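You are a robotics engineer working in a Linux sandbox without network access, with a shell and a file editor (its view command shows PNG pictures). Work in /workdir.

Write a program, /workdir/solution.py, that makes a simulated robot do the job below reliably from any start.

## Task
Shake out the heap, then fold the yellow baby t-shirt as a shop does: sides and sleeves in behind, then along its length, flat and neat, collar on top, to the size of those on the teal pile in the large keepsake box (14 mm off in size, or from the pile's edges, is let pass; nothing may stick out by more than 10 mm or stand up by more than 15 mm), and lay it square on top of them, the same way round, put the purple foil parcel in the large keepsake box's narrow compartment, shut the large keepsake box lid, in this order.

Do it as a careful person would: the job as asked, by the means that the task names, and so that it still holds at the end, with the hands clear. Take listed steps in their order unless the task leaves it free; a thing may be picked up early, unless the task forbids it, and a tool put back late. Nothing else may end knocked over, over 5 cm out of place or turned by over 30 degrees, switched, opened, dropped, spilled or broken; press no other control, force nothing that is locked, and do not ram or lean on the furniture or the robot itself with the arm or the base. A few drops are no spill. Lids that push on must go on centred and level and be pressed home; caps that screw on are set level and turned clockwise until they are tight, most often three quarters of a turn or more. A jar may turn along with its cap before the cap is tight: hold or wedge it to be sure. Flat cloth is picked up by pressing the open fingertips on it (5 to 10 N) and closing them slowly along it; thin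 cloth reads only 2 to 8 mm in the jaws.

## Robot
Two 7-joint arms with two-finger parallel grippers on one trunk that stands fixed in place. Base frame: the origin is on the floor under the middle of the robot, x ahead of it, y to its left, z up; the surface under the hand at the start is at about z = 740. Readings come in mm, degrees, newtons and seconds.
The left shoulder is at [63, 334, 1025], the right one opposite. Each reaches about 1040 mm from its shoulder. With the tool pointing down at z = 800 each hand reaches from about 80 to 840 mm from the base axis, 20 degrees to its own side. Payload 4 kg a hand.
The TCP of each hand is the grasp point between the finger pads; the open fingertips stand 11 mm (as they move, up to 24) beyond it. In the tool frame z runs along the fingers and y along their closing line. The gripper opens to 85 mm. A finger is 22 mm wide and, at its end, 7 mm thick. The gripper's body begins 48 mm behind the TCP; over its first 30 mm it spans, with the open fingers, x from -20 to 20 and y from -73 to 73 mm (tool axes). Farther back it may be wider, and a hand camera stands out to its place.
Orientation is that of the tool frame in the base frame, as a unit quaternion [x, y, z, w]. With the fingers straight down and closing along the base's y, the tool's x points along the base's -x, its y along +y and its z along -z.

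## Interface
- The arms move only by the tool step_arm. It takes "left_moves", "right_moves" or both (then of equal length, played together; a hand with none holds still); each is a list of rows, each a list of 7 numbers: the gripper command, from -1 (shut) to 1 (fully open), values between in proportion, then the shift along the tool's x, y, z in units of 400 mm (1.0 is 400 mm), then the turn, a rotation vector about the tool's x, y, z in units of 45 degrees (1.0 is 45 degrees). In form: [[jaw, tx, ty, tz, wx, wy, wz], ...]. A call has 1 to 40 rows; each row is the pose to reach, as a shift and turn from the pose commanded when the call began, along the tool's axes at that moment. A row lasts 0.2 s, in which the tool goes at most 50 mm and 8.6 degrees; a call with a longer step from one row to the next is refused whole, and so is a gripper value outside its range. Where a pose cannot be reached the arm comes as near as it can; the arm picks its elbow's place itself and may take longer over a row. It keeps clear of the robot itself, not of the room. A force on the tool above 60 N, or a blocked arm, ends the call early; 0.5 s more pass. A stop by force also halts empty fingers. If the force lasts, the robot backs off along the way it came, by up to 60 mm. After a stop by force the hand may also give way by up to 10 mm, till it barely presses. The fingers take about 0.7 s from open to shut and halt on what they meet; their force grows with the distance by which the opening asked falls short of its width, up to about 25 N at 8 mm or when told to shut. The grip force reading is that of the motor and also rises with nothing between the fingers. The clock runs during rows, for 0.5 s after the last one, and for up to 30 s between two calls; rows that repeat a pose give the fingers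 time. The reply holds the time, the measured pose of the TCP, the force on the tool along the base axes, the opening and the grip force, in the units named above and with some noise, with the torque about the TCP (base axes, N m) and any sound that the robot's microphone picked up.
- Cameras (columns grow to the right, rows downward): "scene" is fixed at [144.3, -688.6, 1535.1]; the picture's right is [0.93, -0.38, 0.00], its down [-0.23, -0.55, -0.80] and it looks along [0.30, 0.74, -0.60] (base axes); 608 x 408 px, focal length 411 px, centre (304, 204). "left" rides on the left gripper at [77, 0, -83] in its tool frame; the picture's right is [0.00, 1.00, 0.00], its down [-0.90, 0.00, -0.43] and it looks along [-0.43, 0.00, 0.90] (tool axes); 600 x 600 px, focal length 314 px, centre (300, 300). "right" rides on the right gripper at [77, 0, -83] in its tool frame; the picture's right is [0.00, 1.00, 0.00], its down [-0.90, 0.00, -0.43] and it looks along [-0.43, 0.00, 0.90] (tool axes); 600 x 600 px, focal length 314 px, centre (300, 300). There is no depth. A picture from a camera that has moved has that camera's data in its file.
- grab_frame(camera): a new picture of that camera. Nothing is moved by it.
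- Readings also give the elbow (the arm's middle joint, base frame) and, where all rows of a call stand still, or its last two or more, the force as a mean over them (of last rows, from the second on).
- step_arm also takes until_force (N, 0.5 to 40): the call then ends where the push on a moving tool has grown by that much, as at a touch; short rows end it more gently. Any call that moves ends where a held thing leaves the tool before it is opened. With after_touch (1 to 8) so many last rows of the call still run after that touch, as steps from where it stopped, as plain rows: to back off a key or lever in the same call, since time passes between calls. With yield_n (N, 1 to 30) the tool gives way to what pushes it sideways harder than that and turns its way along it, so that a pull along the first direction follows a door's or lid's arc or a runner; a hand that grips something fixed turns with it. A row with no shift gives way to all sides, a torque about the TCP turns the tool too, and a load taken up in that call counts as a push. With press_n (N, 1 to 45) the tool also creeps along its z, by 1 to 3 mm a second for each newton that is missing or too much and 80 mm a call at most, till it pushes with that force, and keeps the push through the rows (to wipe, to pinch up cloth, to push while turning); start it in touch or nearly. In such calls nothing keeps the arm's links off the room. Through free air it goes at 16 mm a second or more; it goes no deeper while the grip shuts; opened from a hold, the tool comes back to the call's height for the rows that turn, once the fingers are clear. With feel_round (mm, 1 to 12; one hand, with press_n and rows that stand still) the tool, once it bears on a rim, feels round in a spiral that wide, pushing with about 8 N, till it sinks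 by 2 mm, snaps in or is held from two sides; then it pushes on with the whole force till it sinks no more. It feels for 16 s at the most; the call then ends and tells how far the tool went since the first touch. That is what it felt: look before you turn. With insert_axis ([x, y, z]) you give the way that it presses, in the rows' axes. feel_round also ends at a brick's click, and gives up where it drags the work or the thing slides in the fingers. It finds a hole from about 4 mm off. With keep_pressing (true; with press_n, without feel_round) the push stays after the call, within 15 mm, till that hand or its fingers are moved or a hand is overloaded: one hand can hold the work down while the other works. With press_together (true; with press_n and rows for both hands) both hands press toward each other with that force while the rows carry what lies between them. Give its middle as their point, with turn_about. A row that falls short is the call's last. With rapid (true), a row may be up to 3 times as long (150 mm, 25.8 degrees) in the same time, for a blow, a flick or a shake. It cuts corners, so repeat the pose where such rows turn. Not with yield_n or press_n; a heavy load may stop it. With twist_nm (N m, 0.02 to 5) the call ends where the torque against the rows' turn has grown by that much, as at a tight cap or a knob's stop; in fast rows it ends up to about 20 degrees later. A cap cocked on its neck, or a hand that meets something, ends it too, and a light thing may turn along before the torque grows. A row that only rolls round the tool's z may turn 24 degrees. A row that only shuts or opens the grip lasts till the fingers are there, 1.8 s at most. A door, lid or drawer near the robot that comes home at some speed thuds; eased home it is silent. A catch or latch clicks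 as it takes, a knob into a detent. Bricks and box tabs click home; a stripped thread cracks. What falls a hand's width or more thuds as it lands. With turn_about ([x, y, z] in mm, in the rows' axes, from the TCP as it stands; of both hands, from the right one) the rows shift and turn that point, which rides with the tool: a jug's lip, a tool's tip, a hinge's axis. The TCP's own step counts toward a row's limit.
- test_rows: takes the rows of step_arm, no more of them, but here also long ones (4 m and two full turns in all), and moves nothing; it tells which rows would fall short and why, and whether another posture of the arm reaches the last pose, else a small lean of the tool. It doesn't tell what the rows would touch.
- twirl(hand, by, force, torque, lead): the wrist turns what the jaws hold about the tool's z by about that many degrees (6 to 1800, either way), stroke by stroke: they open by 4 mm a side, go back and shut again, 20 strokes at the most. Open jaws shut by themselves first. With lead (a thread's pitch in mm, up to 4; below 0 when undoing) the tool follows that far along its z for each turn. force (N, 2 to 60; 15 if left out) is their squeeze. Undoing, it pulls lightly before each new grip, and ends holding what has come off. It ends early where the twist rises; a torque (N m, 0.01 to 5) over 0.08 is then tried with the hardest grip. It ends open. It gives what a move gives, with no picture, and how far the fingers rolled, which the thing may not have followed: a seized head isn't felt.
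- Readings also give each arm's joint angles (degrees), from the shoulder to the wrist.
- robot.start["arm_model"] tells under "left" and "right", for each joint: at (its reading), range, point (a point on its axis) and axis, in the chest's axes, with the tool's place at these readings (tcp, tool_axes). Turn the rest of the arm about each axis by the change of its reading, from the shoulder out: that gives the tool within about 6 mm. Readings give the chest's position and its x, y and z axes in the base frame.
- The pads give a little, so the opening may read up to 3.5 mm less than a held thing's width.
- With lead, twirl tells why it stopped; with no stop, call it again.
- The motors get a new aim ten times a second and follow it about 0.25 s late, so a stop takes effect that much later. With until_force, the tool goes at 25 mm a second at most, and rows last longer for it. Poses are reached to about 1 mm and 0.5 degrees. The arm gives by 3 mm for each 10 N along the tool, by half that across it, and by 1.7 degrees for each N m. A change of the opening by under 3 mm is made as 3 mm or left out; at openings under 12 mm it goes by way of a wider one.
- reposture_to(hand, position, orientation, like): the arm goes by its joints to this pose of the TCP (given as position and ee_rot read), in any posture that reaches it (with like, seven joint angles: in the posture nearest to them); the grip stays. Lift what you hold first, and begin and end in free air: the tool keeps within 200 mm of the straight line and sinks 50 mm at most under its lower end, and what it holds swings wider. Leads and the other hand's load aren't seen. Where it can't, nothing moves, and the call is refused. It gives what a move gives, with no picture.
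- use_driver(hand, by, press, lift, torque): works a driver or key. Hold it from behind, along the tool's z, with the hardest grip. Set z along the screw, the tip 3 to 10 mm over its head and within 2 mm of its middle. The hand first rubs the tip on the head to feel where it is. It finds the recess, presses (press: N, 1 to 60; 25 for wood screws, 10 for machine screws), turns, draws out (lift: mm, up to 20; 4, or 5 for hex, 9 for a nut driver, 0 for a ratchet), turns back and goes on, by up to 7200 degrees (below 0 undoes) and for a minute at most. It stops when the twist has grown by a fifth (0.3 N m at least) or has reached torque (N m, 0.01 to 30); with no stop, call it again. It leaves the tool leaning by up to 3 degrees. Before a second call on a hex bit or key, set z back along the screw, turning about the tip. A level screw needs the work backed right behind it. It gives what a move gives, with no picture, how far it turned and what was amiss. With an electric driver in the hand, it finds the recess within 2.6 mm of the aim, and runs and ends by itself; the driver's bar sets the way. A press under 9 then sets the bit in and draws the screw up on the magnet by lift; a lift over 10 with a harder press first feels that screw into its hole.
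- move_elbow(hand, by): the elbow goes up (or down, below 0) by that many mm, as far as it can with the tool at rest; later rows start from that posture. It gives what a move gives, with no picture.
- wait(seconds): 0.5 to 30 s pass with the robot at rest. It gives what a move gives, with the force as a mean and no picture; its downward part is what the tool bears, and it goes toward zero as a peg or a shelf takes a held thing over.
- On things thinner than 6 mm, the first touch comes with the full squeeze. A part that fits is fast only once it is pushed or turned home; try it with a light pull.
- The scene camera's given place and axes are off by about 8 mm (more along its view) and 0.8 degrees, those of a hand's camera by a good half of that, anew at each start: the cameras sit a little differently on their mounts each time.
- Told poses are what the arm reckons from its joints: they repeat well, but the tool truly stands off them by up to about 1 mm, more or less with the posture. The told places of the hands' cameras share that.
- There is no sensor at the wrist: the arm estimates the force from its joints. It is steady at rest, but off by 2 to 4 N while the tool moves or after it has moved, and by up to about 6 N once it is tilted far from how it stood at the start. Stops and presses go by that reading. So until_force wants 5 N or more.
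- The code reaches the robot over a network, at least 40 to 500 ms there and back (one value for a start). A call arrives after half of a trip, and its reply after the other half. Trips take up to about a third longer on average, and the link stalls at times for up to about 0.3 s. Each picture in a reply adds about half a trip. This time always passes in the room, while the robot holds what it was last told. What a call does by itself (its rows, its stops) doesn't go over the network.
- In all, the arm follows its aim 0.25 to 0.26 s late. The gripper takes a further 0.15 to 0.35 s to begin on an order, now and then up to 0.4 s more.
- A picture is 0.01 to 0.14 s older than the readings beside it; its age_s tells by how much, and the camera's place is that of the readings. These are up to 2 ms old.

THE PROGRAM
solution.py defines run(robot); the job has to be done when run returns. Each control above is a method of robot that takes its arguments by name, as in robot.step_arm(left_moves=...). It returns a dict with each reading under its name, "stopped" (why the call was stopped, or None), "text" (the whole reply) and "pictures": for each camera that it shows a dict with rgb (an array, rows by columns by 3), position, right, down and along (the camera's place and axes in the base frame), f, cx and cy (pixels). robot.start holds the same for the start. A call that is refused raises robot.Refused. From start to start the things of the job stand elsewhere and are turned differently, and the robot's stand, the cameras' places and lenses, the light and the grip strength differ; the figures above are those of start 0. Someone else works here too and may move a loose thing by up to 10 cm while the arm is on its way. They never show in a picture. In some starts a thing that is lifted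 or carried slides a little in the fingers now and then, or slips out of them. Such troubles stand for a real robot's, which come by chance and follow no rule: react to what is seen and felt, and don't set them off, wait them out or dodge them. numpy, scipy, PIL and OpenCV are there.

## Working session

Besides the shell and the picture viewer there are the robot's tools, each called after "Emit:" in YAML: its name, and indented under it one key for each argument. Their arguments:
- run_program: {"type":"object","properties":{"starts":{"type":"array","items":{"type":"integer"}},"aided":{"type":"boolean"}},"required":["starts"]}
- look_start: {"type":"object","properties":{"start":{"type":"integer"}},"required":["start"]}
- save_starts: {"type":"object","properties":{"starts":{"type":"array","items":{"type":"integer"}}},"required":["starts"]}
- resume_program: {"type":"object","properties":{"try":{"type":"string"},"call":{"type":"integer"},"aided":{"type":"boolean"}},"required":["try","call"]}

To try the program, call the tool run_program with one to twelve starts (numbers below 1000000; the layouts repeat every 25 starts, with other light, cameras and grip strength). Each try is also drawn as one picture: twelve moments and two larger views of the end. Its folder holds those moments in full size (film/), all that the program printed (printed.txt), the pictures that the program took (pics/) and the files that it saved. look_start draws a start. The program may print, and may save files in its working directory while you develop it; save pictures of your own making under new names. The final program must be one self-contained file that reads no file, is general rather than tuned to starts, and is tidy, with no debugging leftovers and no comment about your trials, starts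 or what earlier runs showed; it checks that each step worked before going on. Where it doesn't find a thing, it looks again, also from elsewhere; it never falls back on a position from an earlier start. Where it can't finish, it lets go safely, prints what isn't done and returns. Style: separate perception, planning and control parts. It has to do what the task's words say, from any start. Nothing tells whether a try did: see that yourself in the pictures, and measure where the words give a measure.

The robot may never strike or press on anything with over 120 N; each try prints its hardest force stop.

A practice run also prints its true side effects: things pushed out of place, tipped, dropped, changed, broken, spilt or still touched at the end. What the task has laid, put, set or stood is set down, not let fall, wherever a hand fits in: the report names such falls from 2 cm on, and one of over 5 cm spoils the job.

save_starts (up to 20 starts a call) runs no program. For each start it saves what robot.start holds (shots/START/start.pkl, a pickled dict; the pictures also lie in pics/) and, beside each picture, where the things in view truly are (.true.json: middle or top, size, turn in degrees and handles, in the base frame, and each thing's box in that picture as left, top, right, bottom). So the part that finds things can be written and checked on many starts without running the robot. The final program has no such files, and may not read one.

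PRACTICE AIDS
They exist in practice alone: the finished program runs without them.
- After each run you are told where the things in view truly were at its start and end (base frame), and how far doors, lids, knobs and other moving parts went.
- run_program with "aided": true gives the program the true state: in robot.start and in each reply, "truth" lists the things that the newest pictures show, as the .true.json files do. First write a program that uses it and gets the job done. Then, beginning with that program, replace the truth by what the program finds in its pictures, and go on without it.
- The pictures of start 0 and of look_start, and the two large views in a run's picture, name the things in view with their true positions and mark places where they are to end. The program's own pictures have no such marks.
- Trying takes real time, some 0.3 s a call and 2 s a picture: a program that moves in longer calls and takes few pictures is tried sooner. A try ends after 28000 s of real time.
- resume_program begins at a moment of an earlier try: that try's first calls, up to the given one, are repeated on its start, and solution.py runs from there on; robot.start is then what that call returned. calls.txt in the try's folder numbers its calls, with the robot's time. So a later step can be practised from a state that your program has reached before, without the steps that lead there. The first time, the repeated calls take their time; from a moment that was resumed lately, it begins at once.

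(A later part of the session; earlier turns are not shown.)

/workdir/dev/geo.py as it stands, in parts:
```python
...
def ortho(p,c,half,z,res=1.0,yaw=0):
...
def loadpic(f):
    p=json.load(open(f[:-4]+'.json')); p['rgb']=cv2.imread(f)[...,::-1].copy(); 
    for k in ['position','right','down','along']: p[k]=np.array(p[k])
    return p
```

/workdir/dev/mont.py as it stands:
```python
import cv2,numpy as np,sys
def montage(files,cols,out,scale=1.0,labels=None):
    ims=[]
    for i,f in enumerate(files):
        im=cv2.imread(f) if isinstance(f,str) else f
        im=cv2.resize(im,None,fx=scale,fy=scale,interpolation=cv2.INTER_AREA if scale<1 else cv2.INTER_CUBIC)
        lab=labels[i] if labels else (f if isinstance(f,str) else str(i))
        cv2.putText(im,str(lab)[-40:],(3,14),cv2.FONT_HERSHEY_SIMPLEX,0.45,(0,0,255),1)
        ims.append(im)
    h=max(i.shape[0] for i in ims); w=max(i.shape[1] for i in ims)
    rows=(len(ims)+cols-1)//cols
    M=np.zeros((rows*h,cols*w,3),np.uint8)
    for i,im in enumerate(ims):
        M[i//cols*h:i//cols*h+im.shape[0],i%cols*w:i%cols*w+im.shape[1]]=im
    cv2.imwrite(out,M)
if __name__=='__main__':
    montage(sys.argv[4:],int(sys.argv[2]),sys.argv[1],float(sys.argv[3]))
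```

Emit:
run_program:
  starts: [47,72,97,122,147,172,197,222,247,272,297,322]
  aided: true

```text
start 47: the program ran to its end; ended at 85 s after 33 calls; force stops 0; side effects: none; picture: runs/006_start47/film.png
truly, at the start (base frame, mm): yellow baby t-shirt middle [473.0, -601.0, 772.0], its own corners (two of the hem, then the upper outer ends) [[431.0, -550.0, 742.0], [450.0, -587.0, 742.0], [434.0, -685.0, 745.0], [561.0, -553.0, 741.0]], the middle of its top edge [528.0, -674.0, 749.0], 25% lying open; purple foil parcel middle [526.0, 393.0, 758.0], turned -150.0 degrees; large keepsake box's narrow compartment top [573.0, -426.0, 782.0], turned -80.0 degrees; large keepsake box lid middle [709.0, -298.0, 942.0], turned to 102.0 degrees (shut 0.0, open 102.0)
truly, at the end (base frame, mm): yellow baby t-shirt middle [674.0, 76.0, 754.0], its own corners (two of the hem, then the upper outer ends) [[684.0, 204.0, 745.0], [631.0, 3.0, 747.0], [672.0, -116.0, 741.0], [685.0, 258.0, 741.0]], the middle of its top edge [698.0, 59.0, 759.0], 35% lying open; purple foil parcel middle [526.0, 393.0, 758.0], turned -150.0 degrees; large keepsake box's narrow compartment top [573.0, -426.0, 782.0], turned -80.0 degrees; large keepsake box lid middle [709.0, -298.0, 942.0], turned to 102.0 degrees (shut 0.0, open 102.0); folded teal t-shirt middle [546.0, -295.0, 774.0], turned -79.0 degrees; folded teal t-shirt middle [552.0, -289.0, 754.0], turned -80.0 degrees; large keepsake box middle [555.0, -326.0, 782.0], turned -80.0 degrees
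truly, parts that move: large keepsake box lid turns from 0 (shut) to 102 (open) degrees: 102 at the start, 102 to 102 on the way, 102 at the end
0 open 0.35

start 72: the program ran to its end; ended at 74 s after 33 calls; force stops 0; side effects: none; picture: runs/006_start72/film.png
truly, at the start (base frame, mm): yellow baby t-shirt middle [473.0, -601.0, 772.0], its own corners (two of the hem, then the upper outer ends) [[431.0, -550.0, 742.0], [451.0, -587.0, 742.0], [434.0, -685.0, 745.0], [561.0, -552.0, 741.0]], the middle of its top edge [529.0, -674.0, 749.0], 25% lying open; purple foil parcel middle [526.0, 394.0, 758.0], turned -150.0 degrees; large keepsake box's narrow compartment top [573.0, -426.0, 782.0], turned -80.0 degrees; large keepsake box lid middle [709.0, -298.0, 942.0], turned to 102.0 degrees (shut 0.0, open 102.0)
truly, at the end (base frame, mm): yellow baby t-shirt middle [531.0, 76.0, 743.0], its own corners (two of the hem, then the upper outer ends) [[687.0, 215.0, 753.0], [717.0, -33.0, 753.0], [442.0, -62.0, 753.0], [436.0, 270.0, 749.0]], the middle of its top edge [373.0, 61.0, 742.0], 97% lying open; purple foil parcel middle [526.0, 394.0, 758.0], turned -150.0 degrees; large keepsake box's narrow compartment top [573.0, -426.0, 782.0], turned -80.0 degrees; large keepsake box lid middle [709.0, -298.0, 942.0], turned to 102.0 degrees (shut 0.0, open 102.0); folded teal t-shirt middle [547.0, -295.0, 774.0], turned -79.0 degrees; folded teal t-shirt middle [552.0, -289.0, 754.0], turned -80.0 degrees; large keepsake box middle [555.0, -326.0, 782.0], turned -80.0 degrees
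truly, parts that move: large keepsake box lid turns from 0 (shut) to 102 (open) degrees: 102 at the start, 102 to 102 on the way, 102 at the end
1 open 0.97

start 97: the program ran to its end; ended at 84 s after 33 calls; force stops 0; side effects: none; picture: runs/006_start97/film.png
truly, at the start (base frame, mm): yellow baby t-shirt middle [473.0, -601.0, 772.0], its own corners (two of the hem, then the upper outer ends) [[431.0, -550.0, 742.0], [450.0, -587.0, 742.0], [434.0, -685.0, 745.0], [561.0, -553.0, 741.0]], the middle of its top edge [528.0, -674.0, 749.0], 25% lying open; purple foil parcel middle [526.0, 393.0, 758.0], turned -150.0 degrees; large keepsake box's narrow compartment top [573.0, -426.0, 782.0], turned -80.0 degrees; large keepsake box lid middle [709.0, -298.0, 942.0], turned to 102.0 degrees (shut 0.0, open 102.0); large keepsake box middle [555.0, -326.0, 782.0], turned -80.0 degrees
truly, at the end (base frame, mm): yellow baby t-shirt middle [633.0, 23.0, 749.0], its own corners (two of the hem, then the upper outer ends) [[496.0, 128.0, 753.0], [485.0, -79.0, 749.0], [559.0, -65.0, 741.0], [669.0, 180.0, 741.0]], the middle of its top edge [691.0, 2.0, 751.0], 53% lying open; purple foil parcel middle [526.0, 393.0, 758.0], turned -150.0 degrees; large keepsake box's narrow compartment top [573.0, -426.0, 782.0], turned -80.0 degrees; large keepsake box lid middle [709.0, -298.0, 942.0], turned to 102.0 degrees (shut 0.0, open 102.0); folded teal t-shirt middle [546.0, -295.0, 774.0], turned -79.0 degrees; folded teal t-shirt middle [552.0, -289.0, 754.0], turned -80.0 degrees; large keepsake box middle [555.0, -326.0, 782.0], turned -80.0 degrees
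truly, parts that move: large keepsake box lid turns from 0 (shut) to 102 (open) degrees: 102 at the start, 102 to 102 on the way, 102 at the end
2 open 0.53

start 122: the program ran to its end; ended at 93 s after 33 calls; force stops 0; side effects: none; picture: runs/006_start122/film.png
truly, at the start (base frame, mm): yellow baby t-shirt middle [473.0, -601.0, 772.0], its own corners (two of the hem, then the upper outer ends) [[431.0, -550.0, 742.0], [451.0, -587.0, 742.0], [434.0, -685.0, 745.0], [561.0, -552.0, 741.0]], the middle of its top edge [529.0, -674.0, 749.0], 25% lying open; purple foil parcel middle [526.0, 394.0, 758.0], turned -150.0 degrees; large keepsake box's narrow compartment top [573.0, -426.0, 782.0], turned -80.0 degrees; large keepsake box lid middle [709.0, -298.0, 942.0], turned to 102.0 degrees (shut 0.0, open 102.0)
truly, at the end (base frame, mm): yellow baby t-shirt middle [571.0, 109.0, 744.0], its own corners (two of the hem, then the upper outer ends) [[693.0, 197.0, 761.0], [695.0, -16.0, 762.0], [473.0, -81.0, 748.0], [488.0, 255.0, 761.0]], the middle of its top edge [415.0, 125.0, 742.0], 88% lying open; purple foil parcel middle [526.0, 394.0, 758.0], turned -150.0 degrees; large keepsake box's narrow compartment top [573.0, -426.0, 782.0], turned -80.0 degrees; large keepsake box lid middle [709.0, -298.0, 942.0], turned to 102.0 degrees (shut 0.0, open 102.0); folded teal t-shirt middle [547.0, -295.0, 774.0], turned -79.0 degrees; folded teal t-shirt middle [552.0, -289.0, 754.0], turned -80.0 degrees; large keepsake box middle [555.0, -326.0, 782.0], turned -80.0 degrees
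truly, parts that move: large keepsake box lid turns from 0 (shut) to 102 (open) degrees: 102 at the start, 102 to 102 on the way, 102 at the end
3 open 0.88

start 147: the program ran to its end; ended at 71 s after 33 calls; force stops 0; side effects: none; picture: runs/006_start147/film.png
truly, at the start (base frame, mm): yellow baby t-shirt middle [473.0, -601.0, 772.0], its own corners (two of the hem, then the upper outer ends) [[431.0, -550.0, 742.0], [451.0, -587.0, 742.0], [434.0, -685.0, 745.0], [561.0, -552.0, 741.0]], the middle of its top edge [529.0, -674.0, 749.0], 25% lying open; purple foil parcel middle [526.0, 394.0, 758.0], turned -150.0 degrees; large keepsake box's narrow compartment top [573.0, -426.0, 782.0], turned -80.0 degrees; large keepsake box lid middle [709.0, -298.0, 942.0], turned to 102.0 degrees (shut 0.0, open 102.0)
truly, at the end (base frame, mm): yellow baby t-shirt middle [693.0, 148.0, 755.0], its own corners (two of the hem, then the upper outer ends) [[688.0, 329.0, 747.0], [644.0, 137.0, 741.0], [635.0, -62.0, 741.0], [733.0, 267.0, 741.0]], the middle of its top edge [697.0, 129.0, 742.0], 42% lying open; purple foil parcel middle [526.0, 394.0, 758.0], turned -150.0 degrees; large keepsake box's narrow compartment top [573.0, -426.0, 782.0], turned -80.0 degrees; large keepsake box lid middle [709.0, -298.0, 942.0], turned to 102.0 degrees (shut 0.0, open 102.0); folded teal t-shirt middle [547.0, -295.0, 774.0], turned -79.0 degrees; folded teal t-shirt middle [552.0, -289.0, 754.0], turned -80.0 degrees; large keepsake box middle [555.0, -326.0, 782.0], turned -80.0 degrees
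truly, parts that move: large keepsake box lid turns from 0 (shut) to 102 (open) degrees: 102 at the start, 102 to 102 on the way, 102 at the end
4 open 0.42

start 172: the program ran to its end; ended at 94 s after 33 calls; force stops 0; side effects: none; picture: runs/006_start172/film.png
truly, at the start (base frame, mm): yellow baby t-shirt middle [473.0, -601.0, 772.0], its own corners (two of the hem, then the upper outer ends) [[431.0, -550.0, 742.0], [450.0, -587.0, 742.0], [434.0, -685.0, 745.0], [561.0, -553.0, 741.0]], the middle of its top edge [528.0, -674.0, 749.0], 25% lying open; purple foil parcel middle [526.0, 393.0, 758.0], turned -150.0 degrees; large keepsake box's narrow compartment top [573.0, -426.0, 782.0], turned -80.0 degrees; large keepsake box lid middle [709.0, -298.0, 942.0], turned to 102.0 degrees (shut 0.0, open 102.0)
truly, at the end (base frame, mm): yellow baby t-shirt middle [542.0, 98.0, 745.0], its own corners (two of the hem, then the upper outer ends) [[683.0, 199.0, 749.0], [690.0, -11.0, 756.0], [445.0, -81.0, 753.0], [451.0, 264.0, 756.0]], the middle of its top edge [384.0, 106.0, 742.0], 88% lying open; purple foil parcel middle [526.0, 393.0, 758.0], turned -150.0 degrees; large keepsake box's narrow compartment top [573.0, -426.0, 782.0], turned -80.0 degrees; large keepsake box lid middle [709.0, -298.0, 942.0], turned to 102.0 degrees (shut 0.0, open 102.0); folded teal t-shirt middle [546.0, -295.0, 774.0], turned -79.0 degrees; folded teal t-shirt middle [552.0, -289.0, 754.0], turned -80.0 degrees; large keepsake box middle [555.0, -326.0, 782.0], turned -80.0 degrees
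truly, parts that move: large keepsake box lid turns from 0 (shut) to 102 (open) degrees: 102 at the start, 102 to 102 on the way, 102 at the end
5 open 0.88

start 197: the program ran to its end; ended at 96 s after 33 calls; force stops 0; side effects: none; picture: runs/006_start197/film.png
truly, at the start (base frame, mm): yellow baby t-shirt middle [473.0, -601.0, 772.0], its own corners (two of the hem, then the upper outer ends) [[431.0, -550.0, 742.0], [451.0, -587.0, 742.0], [434.0, -685.0, 745.0], [561.0, -552.0, 741.0]], the middle of its top edge [529.0, -674.0, 749.0], 25% lying open; purple foil parcel middle [526.0, 394.0, 758.0], turned -150.0 degrees; large keepsake box's narrow compartment top [573.0, -426.0, 782.0], turned -80.0 degrees; large keepsake box lid middle [709.0, -298.0, 942.0], turned to 102.0 degrees (shut 0.0, open 102.0)
truly, at the end (base frame, mm): yellow baby t-shirt middle [699.0, 33.0, 756.0], its own corners (two of the hem, then the upper outer ends) [[693.0, 194.0, 744.0], [661.0, -25.0, 753.0], [616.0, -65.0, 743.0], [646.0, 158.0, 741.0]], the middle of its top edge [694.0, -19.0, 742.0], 30% lying open; purple foil parcel middle [526.0, 394.0, 758.0], turned -150.0 degrees; large keepsake box's narrow compartment top [573.0, -426.0, 782.0], turned -80.0 degrees; large keepsake box lid middle [709.0, -298.0, 942.0], turned to 102.0 degrees (shut 0.0, open 102.0); folded teal t-shirt middle [547.0, -295.0, 774.0], turned -79.0 degrees; folded teal t-shirt middle [552.0, -289.0, 754.0], turned -80.0 degrees; large keepsake box middle [555.0, -326.0, 782.0], turned -80.0 degrees
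truly, parts that move: large keepsake box lid turns from 0 (shut) to 102 (open) degrees: 102 at the start, 102 to 102 on the way, 102 at the end
6 open 0.3

start 222: the program ran to its end; ended at 75 s after 33 calls; force stops 0; side effects: none; picture: runs/006_start222/film.png
truly, at the start (base frame, mm): yellow baby t-shirt middle [473.0, -601.0, 772.0], its own corners (two of the hem, then the upper outer ends) [[431.0, -550.0, 742.0], [451.0, -587.0, 742.0], [434.0, -685.0, 745.0], [561.0, -552.0, 741.0]], the middle of its top edge [529.0, -674.0, 749.0], 25% lying open; purple foil parcel middle [526.0, 394.0, 758.0], turned -150.0 degrees; large keepsake box's narrow compartment top [573.0, -426.0, 782.0], turned -80.0 degrees; large keepsake box lid middle [709.0, -298.0, 942.0], turned to 102.0 degrees (shut 0.0, open 102.0)
truly, at the end (base frame, mm): yellow baby t-shirt middle [573.0, 74.0, 744.0], its own corners (two of the hem, then the upper outer ends) [[697.0, 206.0, 753.0], [694.0, -31.0, 762.0], [502.0, -126.0, 747.0], [494.0, 264.0, 742.0]], the middle of its top edge [415.0, 67.0, 742.0], 88% lying open; purple foil parcel middle [526.0, 394.0, 758.0], turned -150.0 degrees; large keepsake box's narrow compartment top [573.0, -426.0, 782.0], turned -80.0 degrees; large keepsake box lid middle [709.0, -298.0, 942.0], turned to 102.0 degrees (shut 0.0, open 102.0); folded teal t-shirt middle [547.0, -295.0, 774.0], turned -79.0 degrees; folded teal t-shirt middle [552.0, -289.0, 754.0], turned -80.0 degrees; large keepsake box middle [555.0, -326.0, 782.0], turned -80.0 degrees
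truly, parts that move: large keepsake box lid turns from 0 (shut) to 102 (open) degrees: 102 at the start, 102 to 102 on the way, 102 at the end
7 open 0.88

start 247: the program ran to its end; ended at 75 s after 33 calls; force stops 0; side effects: none; picture: runs/006_start247/film.png
truly, at the start (base frame, mm): yellow baby t-shirt middle [473.0, -601.0, 772.0], its own corners (two of the hem, then the upper outer ends) [[431.0, -550.0, 742.0], [451.0, -587.0, 742.0], [434.0, -685.0, 745.0], [561.0, -552.0, 741.0]], the middle of its top edge [529.0, -674.0, 749.0], 25% lying open; purple foil parcel middle [526.0, 394.0, 758.0], turned -150.0 degrees; large keepsake box's narrow compartment top [573.0, -426.0, 782.0], turned -80.0 degrees; large keepsake box lid middle [709.0, -298.0, 942.0], turned to 102.0 degrees (shut 0.0, open 102.0)
truly, at the end (base frame, mm): yellow baby t-shirt middle [660.0, 142.0, 753.0], its own corners (two of the hem, then the upper outer ends) [[686.0, 184.0, 763.0], [681.0, -20.0, 742.0], [531.0, 62.0, 747.0], [601.0, 293.0, 744.0]], the middle of its top edge [603.0, 159.0, 744.0], 41% lying open; purple foil parcel middle [526.0, 394.0, 758.0], turned -150.0 degrees; large keepsake box's narrow compartment top [573.0, -426.0, 782.0], turned -80.0 degrees; large keepsake box lid middle [709.0, -298.0, 942.0], turned to 102.0 degrees (shut 0.0, open 102.0); folded teal t-shirt middle [547.0, -295.0, 774.0], turned -79.0 degrees; folded teal t-shirt middle [552.0, -289.0, 754.0], turned -80.0 degrees; large keepsake box middle [555.0, -326.0, 782.0], turned -80.0 degrees
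truly, parts that move: large keepsake box lid turns from 0 (shut) to 102 (open) degrees: 102 at the start, 102 to 102 on the way, 102 at the end
8 open 0.41

start 272: the program ran to its end; ended at 76 s after 33 calls; force stops 0; side effects: none; picture: runs/006_start272/film.png
truly, at the start (base frame, mm): yellow baby t-shirt middle [473.0, -601.0, 772.0], its own corners (two of the hem, then the upper outer ends) [[431.0, -550.0, 742.0], [451.0, -587.0, 742.0], [434.0, -685.0, 745.0], [561.0, -552.0, 741.0]], the middle of its top edge [529.0, -674.0, 749.0], 25% lying open; purple foil parcel middle [526.0, 394.0, 758.0], turned -150.0 degrees; large keepsake box's narrow compartment top [573.0, -426.0, 782.0], turned -80.0 degrees; large keepsake box lid middle [709.0, -298.0, 942.0], turned to 102.0 degrees (shut 0.0, open 102.0)
truly, at the end (base frame, mm): yellow baby t-shirt middle [532.0, 79.0, 744.0], its own corners (two of the hem, then the upper outer ends) [[701.0, 211.0, 755.0], [711.0, -38.0, 749.0], [445.0, -77.0, 763.0], [433.0, 215.0, 762.0]], the middle of its top edge [373.0, 74.0, 742.0], 95% lying open; purple foil parcel middle [526.0, 394.0, 758.0], turned -150.0 degrees; large keepsake box's narrow compartment top [573.0, -426.0, 782.0], turned -80.0 degrees; large keepsake box lid middle [709.0, -298.0, 942.0], turned to 102.0 degrees (shut 0.0, open 102.0); folded teal t-shirt middle [547.0, -295.0, 774.0], turned -79.0 degrees; folded teal t-shirt middle [552.0, -289.0, 754.0], turned -80.0 degrees; large keepsake box middle [555.0, -326.0, 782.0], turned -80.0 degrees
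truly, parts that move: large keepsake box lid turns from 0 (shut) to 102 (open) degrees: 102 at the start, 102 to 102 on the way, 102 at the end
9 open 0.95

start 297: the program ran to its end; ended at 84 s after 33 calls; force stops 0; side effects: none; picture: runs/006_start297/film.png
truly, at the start (base frame, mm): yellow baby t-shirt middle [473.0, -601.0, 772.0], its own corners (two of the hem, then the upper outer ends) [[431.0, -550.0, 742.0], [450.0, -587.0, 742.0], [434.0, -685.0, 745.0], [561.0, -553.0, 741.0]], the middle of its top edge [528.0, -674.0, 749.0], 25% lying open; purple foil parcel middle [526.0, 393.0, 758.0], turned -150.0 degrees; large keepsake box's narrow compartment top [573.0, -426.0, 782.0], turned -80.0 degrees; large keepsake box lid middle [709.0, -298.0, 942.0], turned to 102.0 degrees (shut 0.0, open 102.0)
truly, at the end (base frame, mm): yellow baby t-shirt middle [639.0, -3.0, 754.0], its own corners (two of the hem, then the upper outer ends) [[493.0, 9.0, 758.0], [683.0, -29.0, 758.0], [684.0, -109.0, 741.0], [475.0, 35.0, 743.0]], the middle of its top edge [674.0, -29.0, 742.0], 34% lying open; purple foil parcel middle [526.0, 393.0, 758.0], turned -150.0 degrees; large keepsake box's narrow compartment top [573.0, -426.0, 782.0], turned -80.0 degrees; large keepsake box lid middle [709.0, -298.0, 942.0], turned to 102.0 degrees (shut 0.0, open 102.0); folded teal t-shirt middle [546.0, -295.0, 774.0], turned -79.0 degrees; folded teal t-shirt middle [552.0, -289.0, 754.0], turned -80.0 degrees; large keepsake box middle [555.0, -326.0, 782.0], turned -80.0 degrees
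truly, parts that move: large keepsake box lid turns from 0 (shut) to 102 (open) degrees: 102 at the start, 102 to 102 on the way, 102 at the end
10 open 0.34

start 322: the program ran to its end; ended at 87 s after 33 calls; force stops 0; side effects: none; picture: runs/006_start322/film.png
truly, at the start (base frame, mm): yellow baby t-shirt middle [473.0, -601.0, 772.0], its own corners (two of the hem, then the upper outer ends) [[431.0, -550.0, 742.0], [450.0, -587.0, 742.0], [434.0, -685.0, 745.0], [561.0, -553.0, 741.0]], the middle of its top edge [528.0, -674.0, 749.0], 25% lying open; purple foil parcel middle [526.0, 393.0, 758.0], turned -150.0 degrees; large keepsake box's narrow compartment top [573.0, -426.0, 782.0], turned -80.0 degrees; large keepsake box lid middle [709.0, -298.0, 942.0], turned to 102.0 degrees (shut 0.0, open 102.0)
truly, at the end (base frame, mm): yellow baby t-shirt middle [565.0, 80.0, 744.0], its own corners (two of the hem, then the upper outer ends) [[697.0, 209.0, 752.0], [706.0, -29.0, 769.0], [473.0, -59.0, 760.0], [479.0, 278.0, 748.0]], the middle of its top edge [407.0, 73.0, 742.0], 90% lying open; purple foil parcel middle [526.0, 393.0, 758.0], turned -150.0 degrees; large keepsake box's narrow compartment top [573.0, -426.0, 782.0], turned -80.0 degrees; large keepsake box lid middle [709.0, -298.0, 942.0], turned to 102.0 degrees (shut 0.0, open 102.0); folded teal t-shirt middle [546.0, -295.0, 774.0], turned -79.0 degrees; folded teal t-shirt middle [552.0, -289.0, 754.0], turned -80.0 degrees; large keepsake box middle [555.0, -326.0, 782.0], turned -80.0 degrees
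truly, parts that move: large keepsake box lid turns from 0 (shut) to 102 (open) degrees: 102 at the start, 102 to 102 on the way, 102 at the end
11 open 0.9
```

```bash
cd /workdir; cat > dev/lastpics.py <<'E'
import sys,glob; sys.path.insert(0,'/workdir/dev')
from geo import *
from mont import montage
run=sys.argv[1]; cam=sys.argv[2]; idx=[int(i) for i in sys.argv[3].split(',')]; c=[float(v) for v in sys.argv[4].split(',')]; res=float(sys.argv[5]); cols=int(sys.argv[6])
ims=[];lab=[]
for d in sorted(glob.glob(f'runs/{run}_start*'),key=lambda d:int(d.split('start')[1])):
    fs=sorted(glob.glob(d+f'/pics/*_{cam}.png'))
    for i in idx:
        try: p=loadpic(fs[i])
        except IndexError: continue
        ims.append(ortho(p,c[:2],c[2],c[3] if len(c)>3 else 744,res=res)); lab.append(d[5:]+' '+fs[i][-13:-4])
montage(ims,cols,'view/a.png',labels=lab)
E
python3 dev/lastpics.py 006 left -4,-1 540,90,240 1.7 6; tail -n 3 runs/006_start72/log.txt | cut -c1-200
```

```text
[70.3|449] step 1  real 10  l[695.  210.4 746.1 -90.    0.    0. ] e[ 0.  -0.   0.1] F[1.8, 0.7, 1.2] w40.3 g0.0 r[694.8 -30.7 745.7  90.    0.1  -0.2] e[-0.2 -0.3 -0.3] F[0.5, 0.2, 2.7] w40.0 g0.0
[73.7|457] step 13  real 8  l[ 505.1  140.3 1080.7  -20.    20.1    0.1] e[0.1 0.3 0.7] F[2.6, -2.0, -0.7] w60.5 g0.1 r[ 354.4 -209.7 1000.2   59.9    0.3    0. ] e[-0.6  0.3  0.2] F[2.3, 0.4, 1.5] w5
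      shirt {'centre': [531.0, 76.0, 743.0], 'corners': [[436.0, 270.0, 749.0], [437.0, -97.0, 745.0], [721.0, -31.0, 744.0], [695.0, 212.0, 749.0]], 'top_z': 764.0, 'own_corners': [[687.0, 215.0, 753
```

View /workdir/view/a.png

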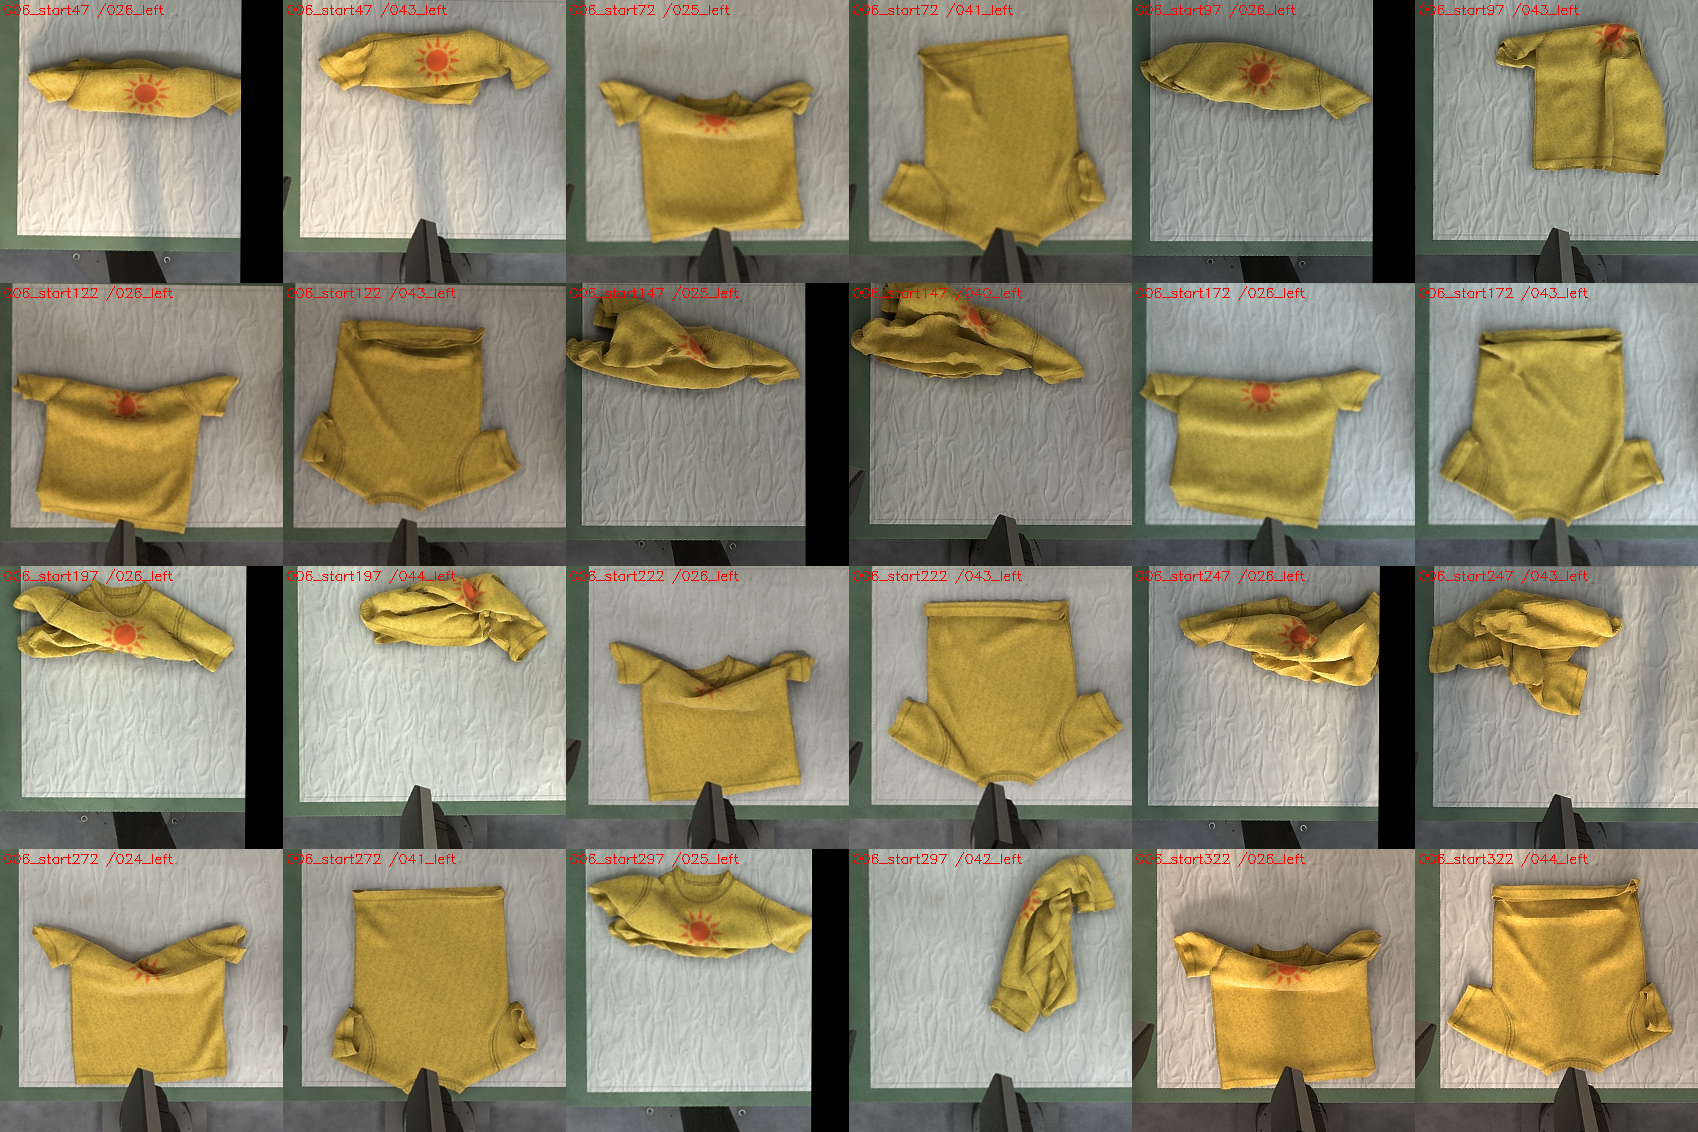

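```bash
cd /workdir; grep -h '!!' runs/006_start47/log.txt | cut -c1-220; grep -h 'D ' runs/006_start*/log.txt | tr '\n' ' '; python3 - <<'E'
import sys,glob; sys.path.insert(0,'/workdir/dev')
from geo import *
from mont import montage
ims=[]
for s in (72,272,222):
    p=loadpic(sorted(glob.glob(f'runs/006_start{s}/pics/*_left.png'))[-1])
    im=ortho(p,(540,80),220,744,res=0.75)
    for k in range(-200,201,50):
        a=int((220-k)/.75); cv2.line(im,(a,0),(a,8),(0,0,255)); cv2.line(im,(0,a),(8,a),(0,0,255))
    ims.append(im)
for s in (72,272,222):
    ims.append(cv2.resize(cv2.imread(sorted(glob.glob(f'runs/006_start{s}/pics/*_left.png'))[-2])[250:550,150:450],(587,587)))
montage(ims,3,'view/a.png')
E
grep -v shirt runs/006_start72/log.txt | cut -c1-230 | tail -n 14
```

```text
   !! model: row 6 of 23 left unreachable [ -1.   49.4 -13.2  12.7  -1.3 116.5  81.9] [ 660.   258.6 1123.8  -90.     0.   -11.2]
   !! model: row 6 of 23 right unreachable [ 16.5  55.1 -33.3   2.5  20.2 116.5  65.6] [ 660.   -78.6 1123.8   90.     0.    11.2]
   !! ['right hand out of reach, approached as far as the arm can: row 7 (row 7: joint 6 at its end (1 is at the shoulder); short by 31.0 mm and 1.0 degrees)']
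   !! model: row 0 of 1 left unreachable [ -1.4  49.6 -15.4  12.7   0.6 116.5  81.8] [ 658.4  258.9 1122.3  -90.1    0.3  -11.4]
   !! model: row 0 of 1 right unreachable [ 15.4  52.4 -35.9   7.3  20.1 116.5  63.4] [ 629.1  -78.7 1127.    90.2   -0.    12.3]
   !! model: row 0 of 13 left unreachable [ -1.9  46.4 -17.1  13.3   1.3 116.5  80.9] [ 658.4  258.9 1162.3  -90.1    0.3  -11.4]
   !! model: row 0 of 13 right unreachable [ 15.9  48.5 -19.3   8.    4.  116.5  64.1] [ 629.1  -78.7 1167.    90.2   -0.    12.3]
   !! ['left hand out of reach, approached as far as the arm can: row 1 (row 1: joint 6 at its end (1 is at the shoulder); short by 42.0 mm and 0.0 degrees)', 'right hand out of reach, approached as far as the arm can: r
D 330.14390801588326 D 228.9016534057477 D 339.53055827126957 D 183.19679086361654 D 338.2868605192936 D 213.4390297150433 D 322.5585218220098 D 208.2292372712694 D 310.8874394374916 D 249.3723192632552 D 316.07910402302775 D 188.2523644247402 D 325.7207392844367 D 244.568261965234 D 322.27938190334174 D 223.2059175921572 D 320.07811546558446 D 242.90709756746648 D 337.1216397682 D 216.1349154818866 D 322.7785618655613 D 240.80071770232237 D 339.7086987405533 D 193.08126452235817 D 322.7785618655613
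[38.1|198] step 11  real 41  l[ 415.7  251.7 1150.7  -89.9    0.2  -19.9] e[0.7 0.4 0.7] F[0.3, -1.8, 0.0] w2.5 g37.4 r[ 415.1  -71.8 1150.1   89.9    0.1   20. ] e[ 0.1 -0.4  0.1] F[1.2, -0.5, 0.8] w2.8 g37.3
[40.7|235] step 8 {'rapid': True} real 37  l[ 414.8  251.4 1150.5  -89.9    0.2  -20. ] e[-0.2 -0.   0.5] F[-0.8, -0.6, 0.6] w2.5 g38.4 r[ 414.2  -71.4 1150.1   90.1    0.1   19.9] e[-0.8 -0.1  0.1] F[1.5, 0.5, 1.5] w2.8 g37.9
[45.1|281] step 18  real 44  l[625.5 251.6 750.1 -89.8   0.1 -10. ] e[0.5 0.3 0.1] F[0.1, -0.4, -1.0] w2.5 g37.4 r[625.3 -71.8 749.6  90.   -0.1  10.1] e[ 0.3 -0.4 -0.4] F[0.6, 0.4, 1.2] w2.8 g38.0
[47.0|293] step 1  real 12  l[625.1 251.5 749.9 -90.2   0.1 -10. ] e[ 0.1  0.1 -0.1] F[2.4, 0.5, -0.1] w44.8 g0.0 r[625.1 -71.3 749.7  89.9   0.   10.1] e[ 0.1  0.1 -0.3] F[1.0, -0.2, 1.4] w45.1 g0.1
[50.3|302] step 13  real 9  l[ 504.3  140.1 1080.1  -20.1   20.3    0. ] e[-0.7  0.1  0.1] F[0.8, -1.4, 0.1] w60.8 g0.1 r[ 354.5 -209.8 1000.7   60.     0.     0. ] e[-0.5  0.2  0.7] F[0.3, 0.1, 0.8] w59.9 g0.1
[53.1|306] step 10  real 3  l[371.9 183.7 851.1 -83.2   0.   -0.2] e[-0.7 -0.1  0.1] F[1.7, 0.7, -0.1] w40.9 g0.0 r[401.4 -54.6 851.4  96.8  -0.    0.2] e[-0.   0.6  0.4] F[1.7, 0.4, 1.0] w40.0 g0.2
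[57.7|338] step 12  real 29  l[374.9 182.8 742.  -83.    0.6  -0.4] e[ 2.3 -1.   3.5] F[3.9, -1.6, 9.3] w1.7 g37.7 r[403.7 -54.4 742.2  96.9   0.5   0. ] e[2.3 0.9 3.7] F[2.5, -1.9, 8.6] w2.8 g29.5
D 240.80071770232237
[60.7|370] step 11  real 29  l[ 415.1  210.4 1129.8  -90.1    0.2   -0. ] e[ 0.1 -0.  -0.2] F[0.7, -1.9, 0.1] w1.7 g37.9 r[ 415.   -30.5 1130.3   90.2    0.2    0. ] e[-0.  -0.1  0.3] F[1.0, 0.3, 0.3] w2.8 g29.7
[63.6|394] step 8 {'rapid': True} real 24  l[ 414.3  211.  1129.8  -90.     0.     0. ] e[-0.7  0.6 -0.2] F[0.8, 0.2, 0.1] w1.7 g37.5 r[ 414.5  -30.2 1130.4   90.1    0.1   -0.1] e[-0.5  0.2  0.4] F[0.6, -1.4, 1.9] w2.8 g29.2
[68.9|439] step 23  real 43  l[694.9 210.2 747.2 -90.    0.    0. ] e[-0.1 -0.2  1.2] F[1.3, -0.7, 0.1] w1.7 g37.9 r[695.3 -30.5 747.2  90.    0.   -0.2] e[ 0.3 -0.1  1.2] F[-0.2, 0.3, 3.8] w2.8 g29.0
[70.3|449] step 1  real 10  l[695.  210.4 746.1 -90.    0.    0. ] e[ 0.  -0.   0.1] F[1.8, 0.7, 1.2] w40.3 g0.0 r[694.8 -30.7 745.7  90.    0.1  -0.2] e[-0.2 -0.3 -0.3] F[0.5, 0.2, 2.7] w40.0 g0.0
[73.7|457] step 13  real 8  l[ 505.1  140.3 1080.7  -20.    20.1    0.1] e[0.1 0.3 0.7] F[2.6, -2.0, -0.7] w60.5 g0.1 r[ 354.4 -209.7 1000.2   59.9    0.3    0. ] e[-0.6  0.3  0.2] F[2.3, 0.4, 1.5] w59.9 g0.0
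```

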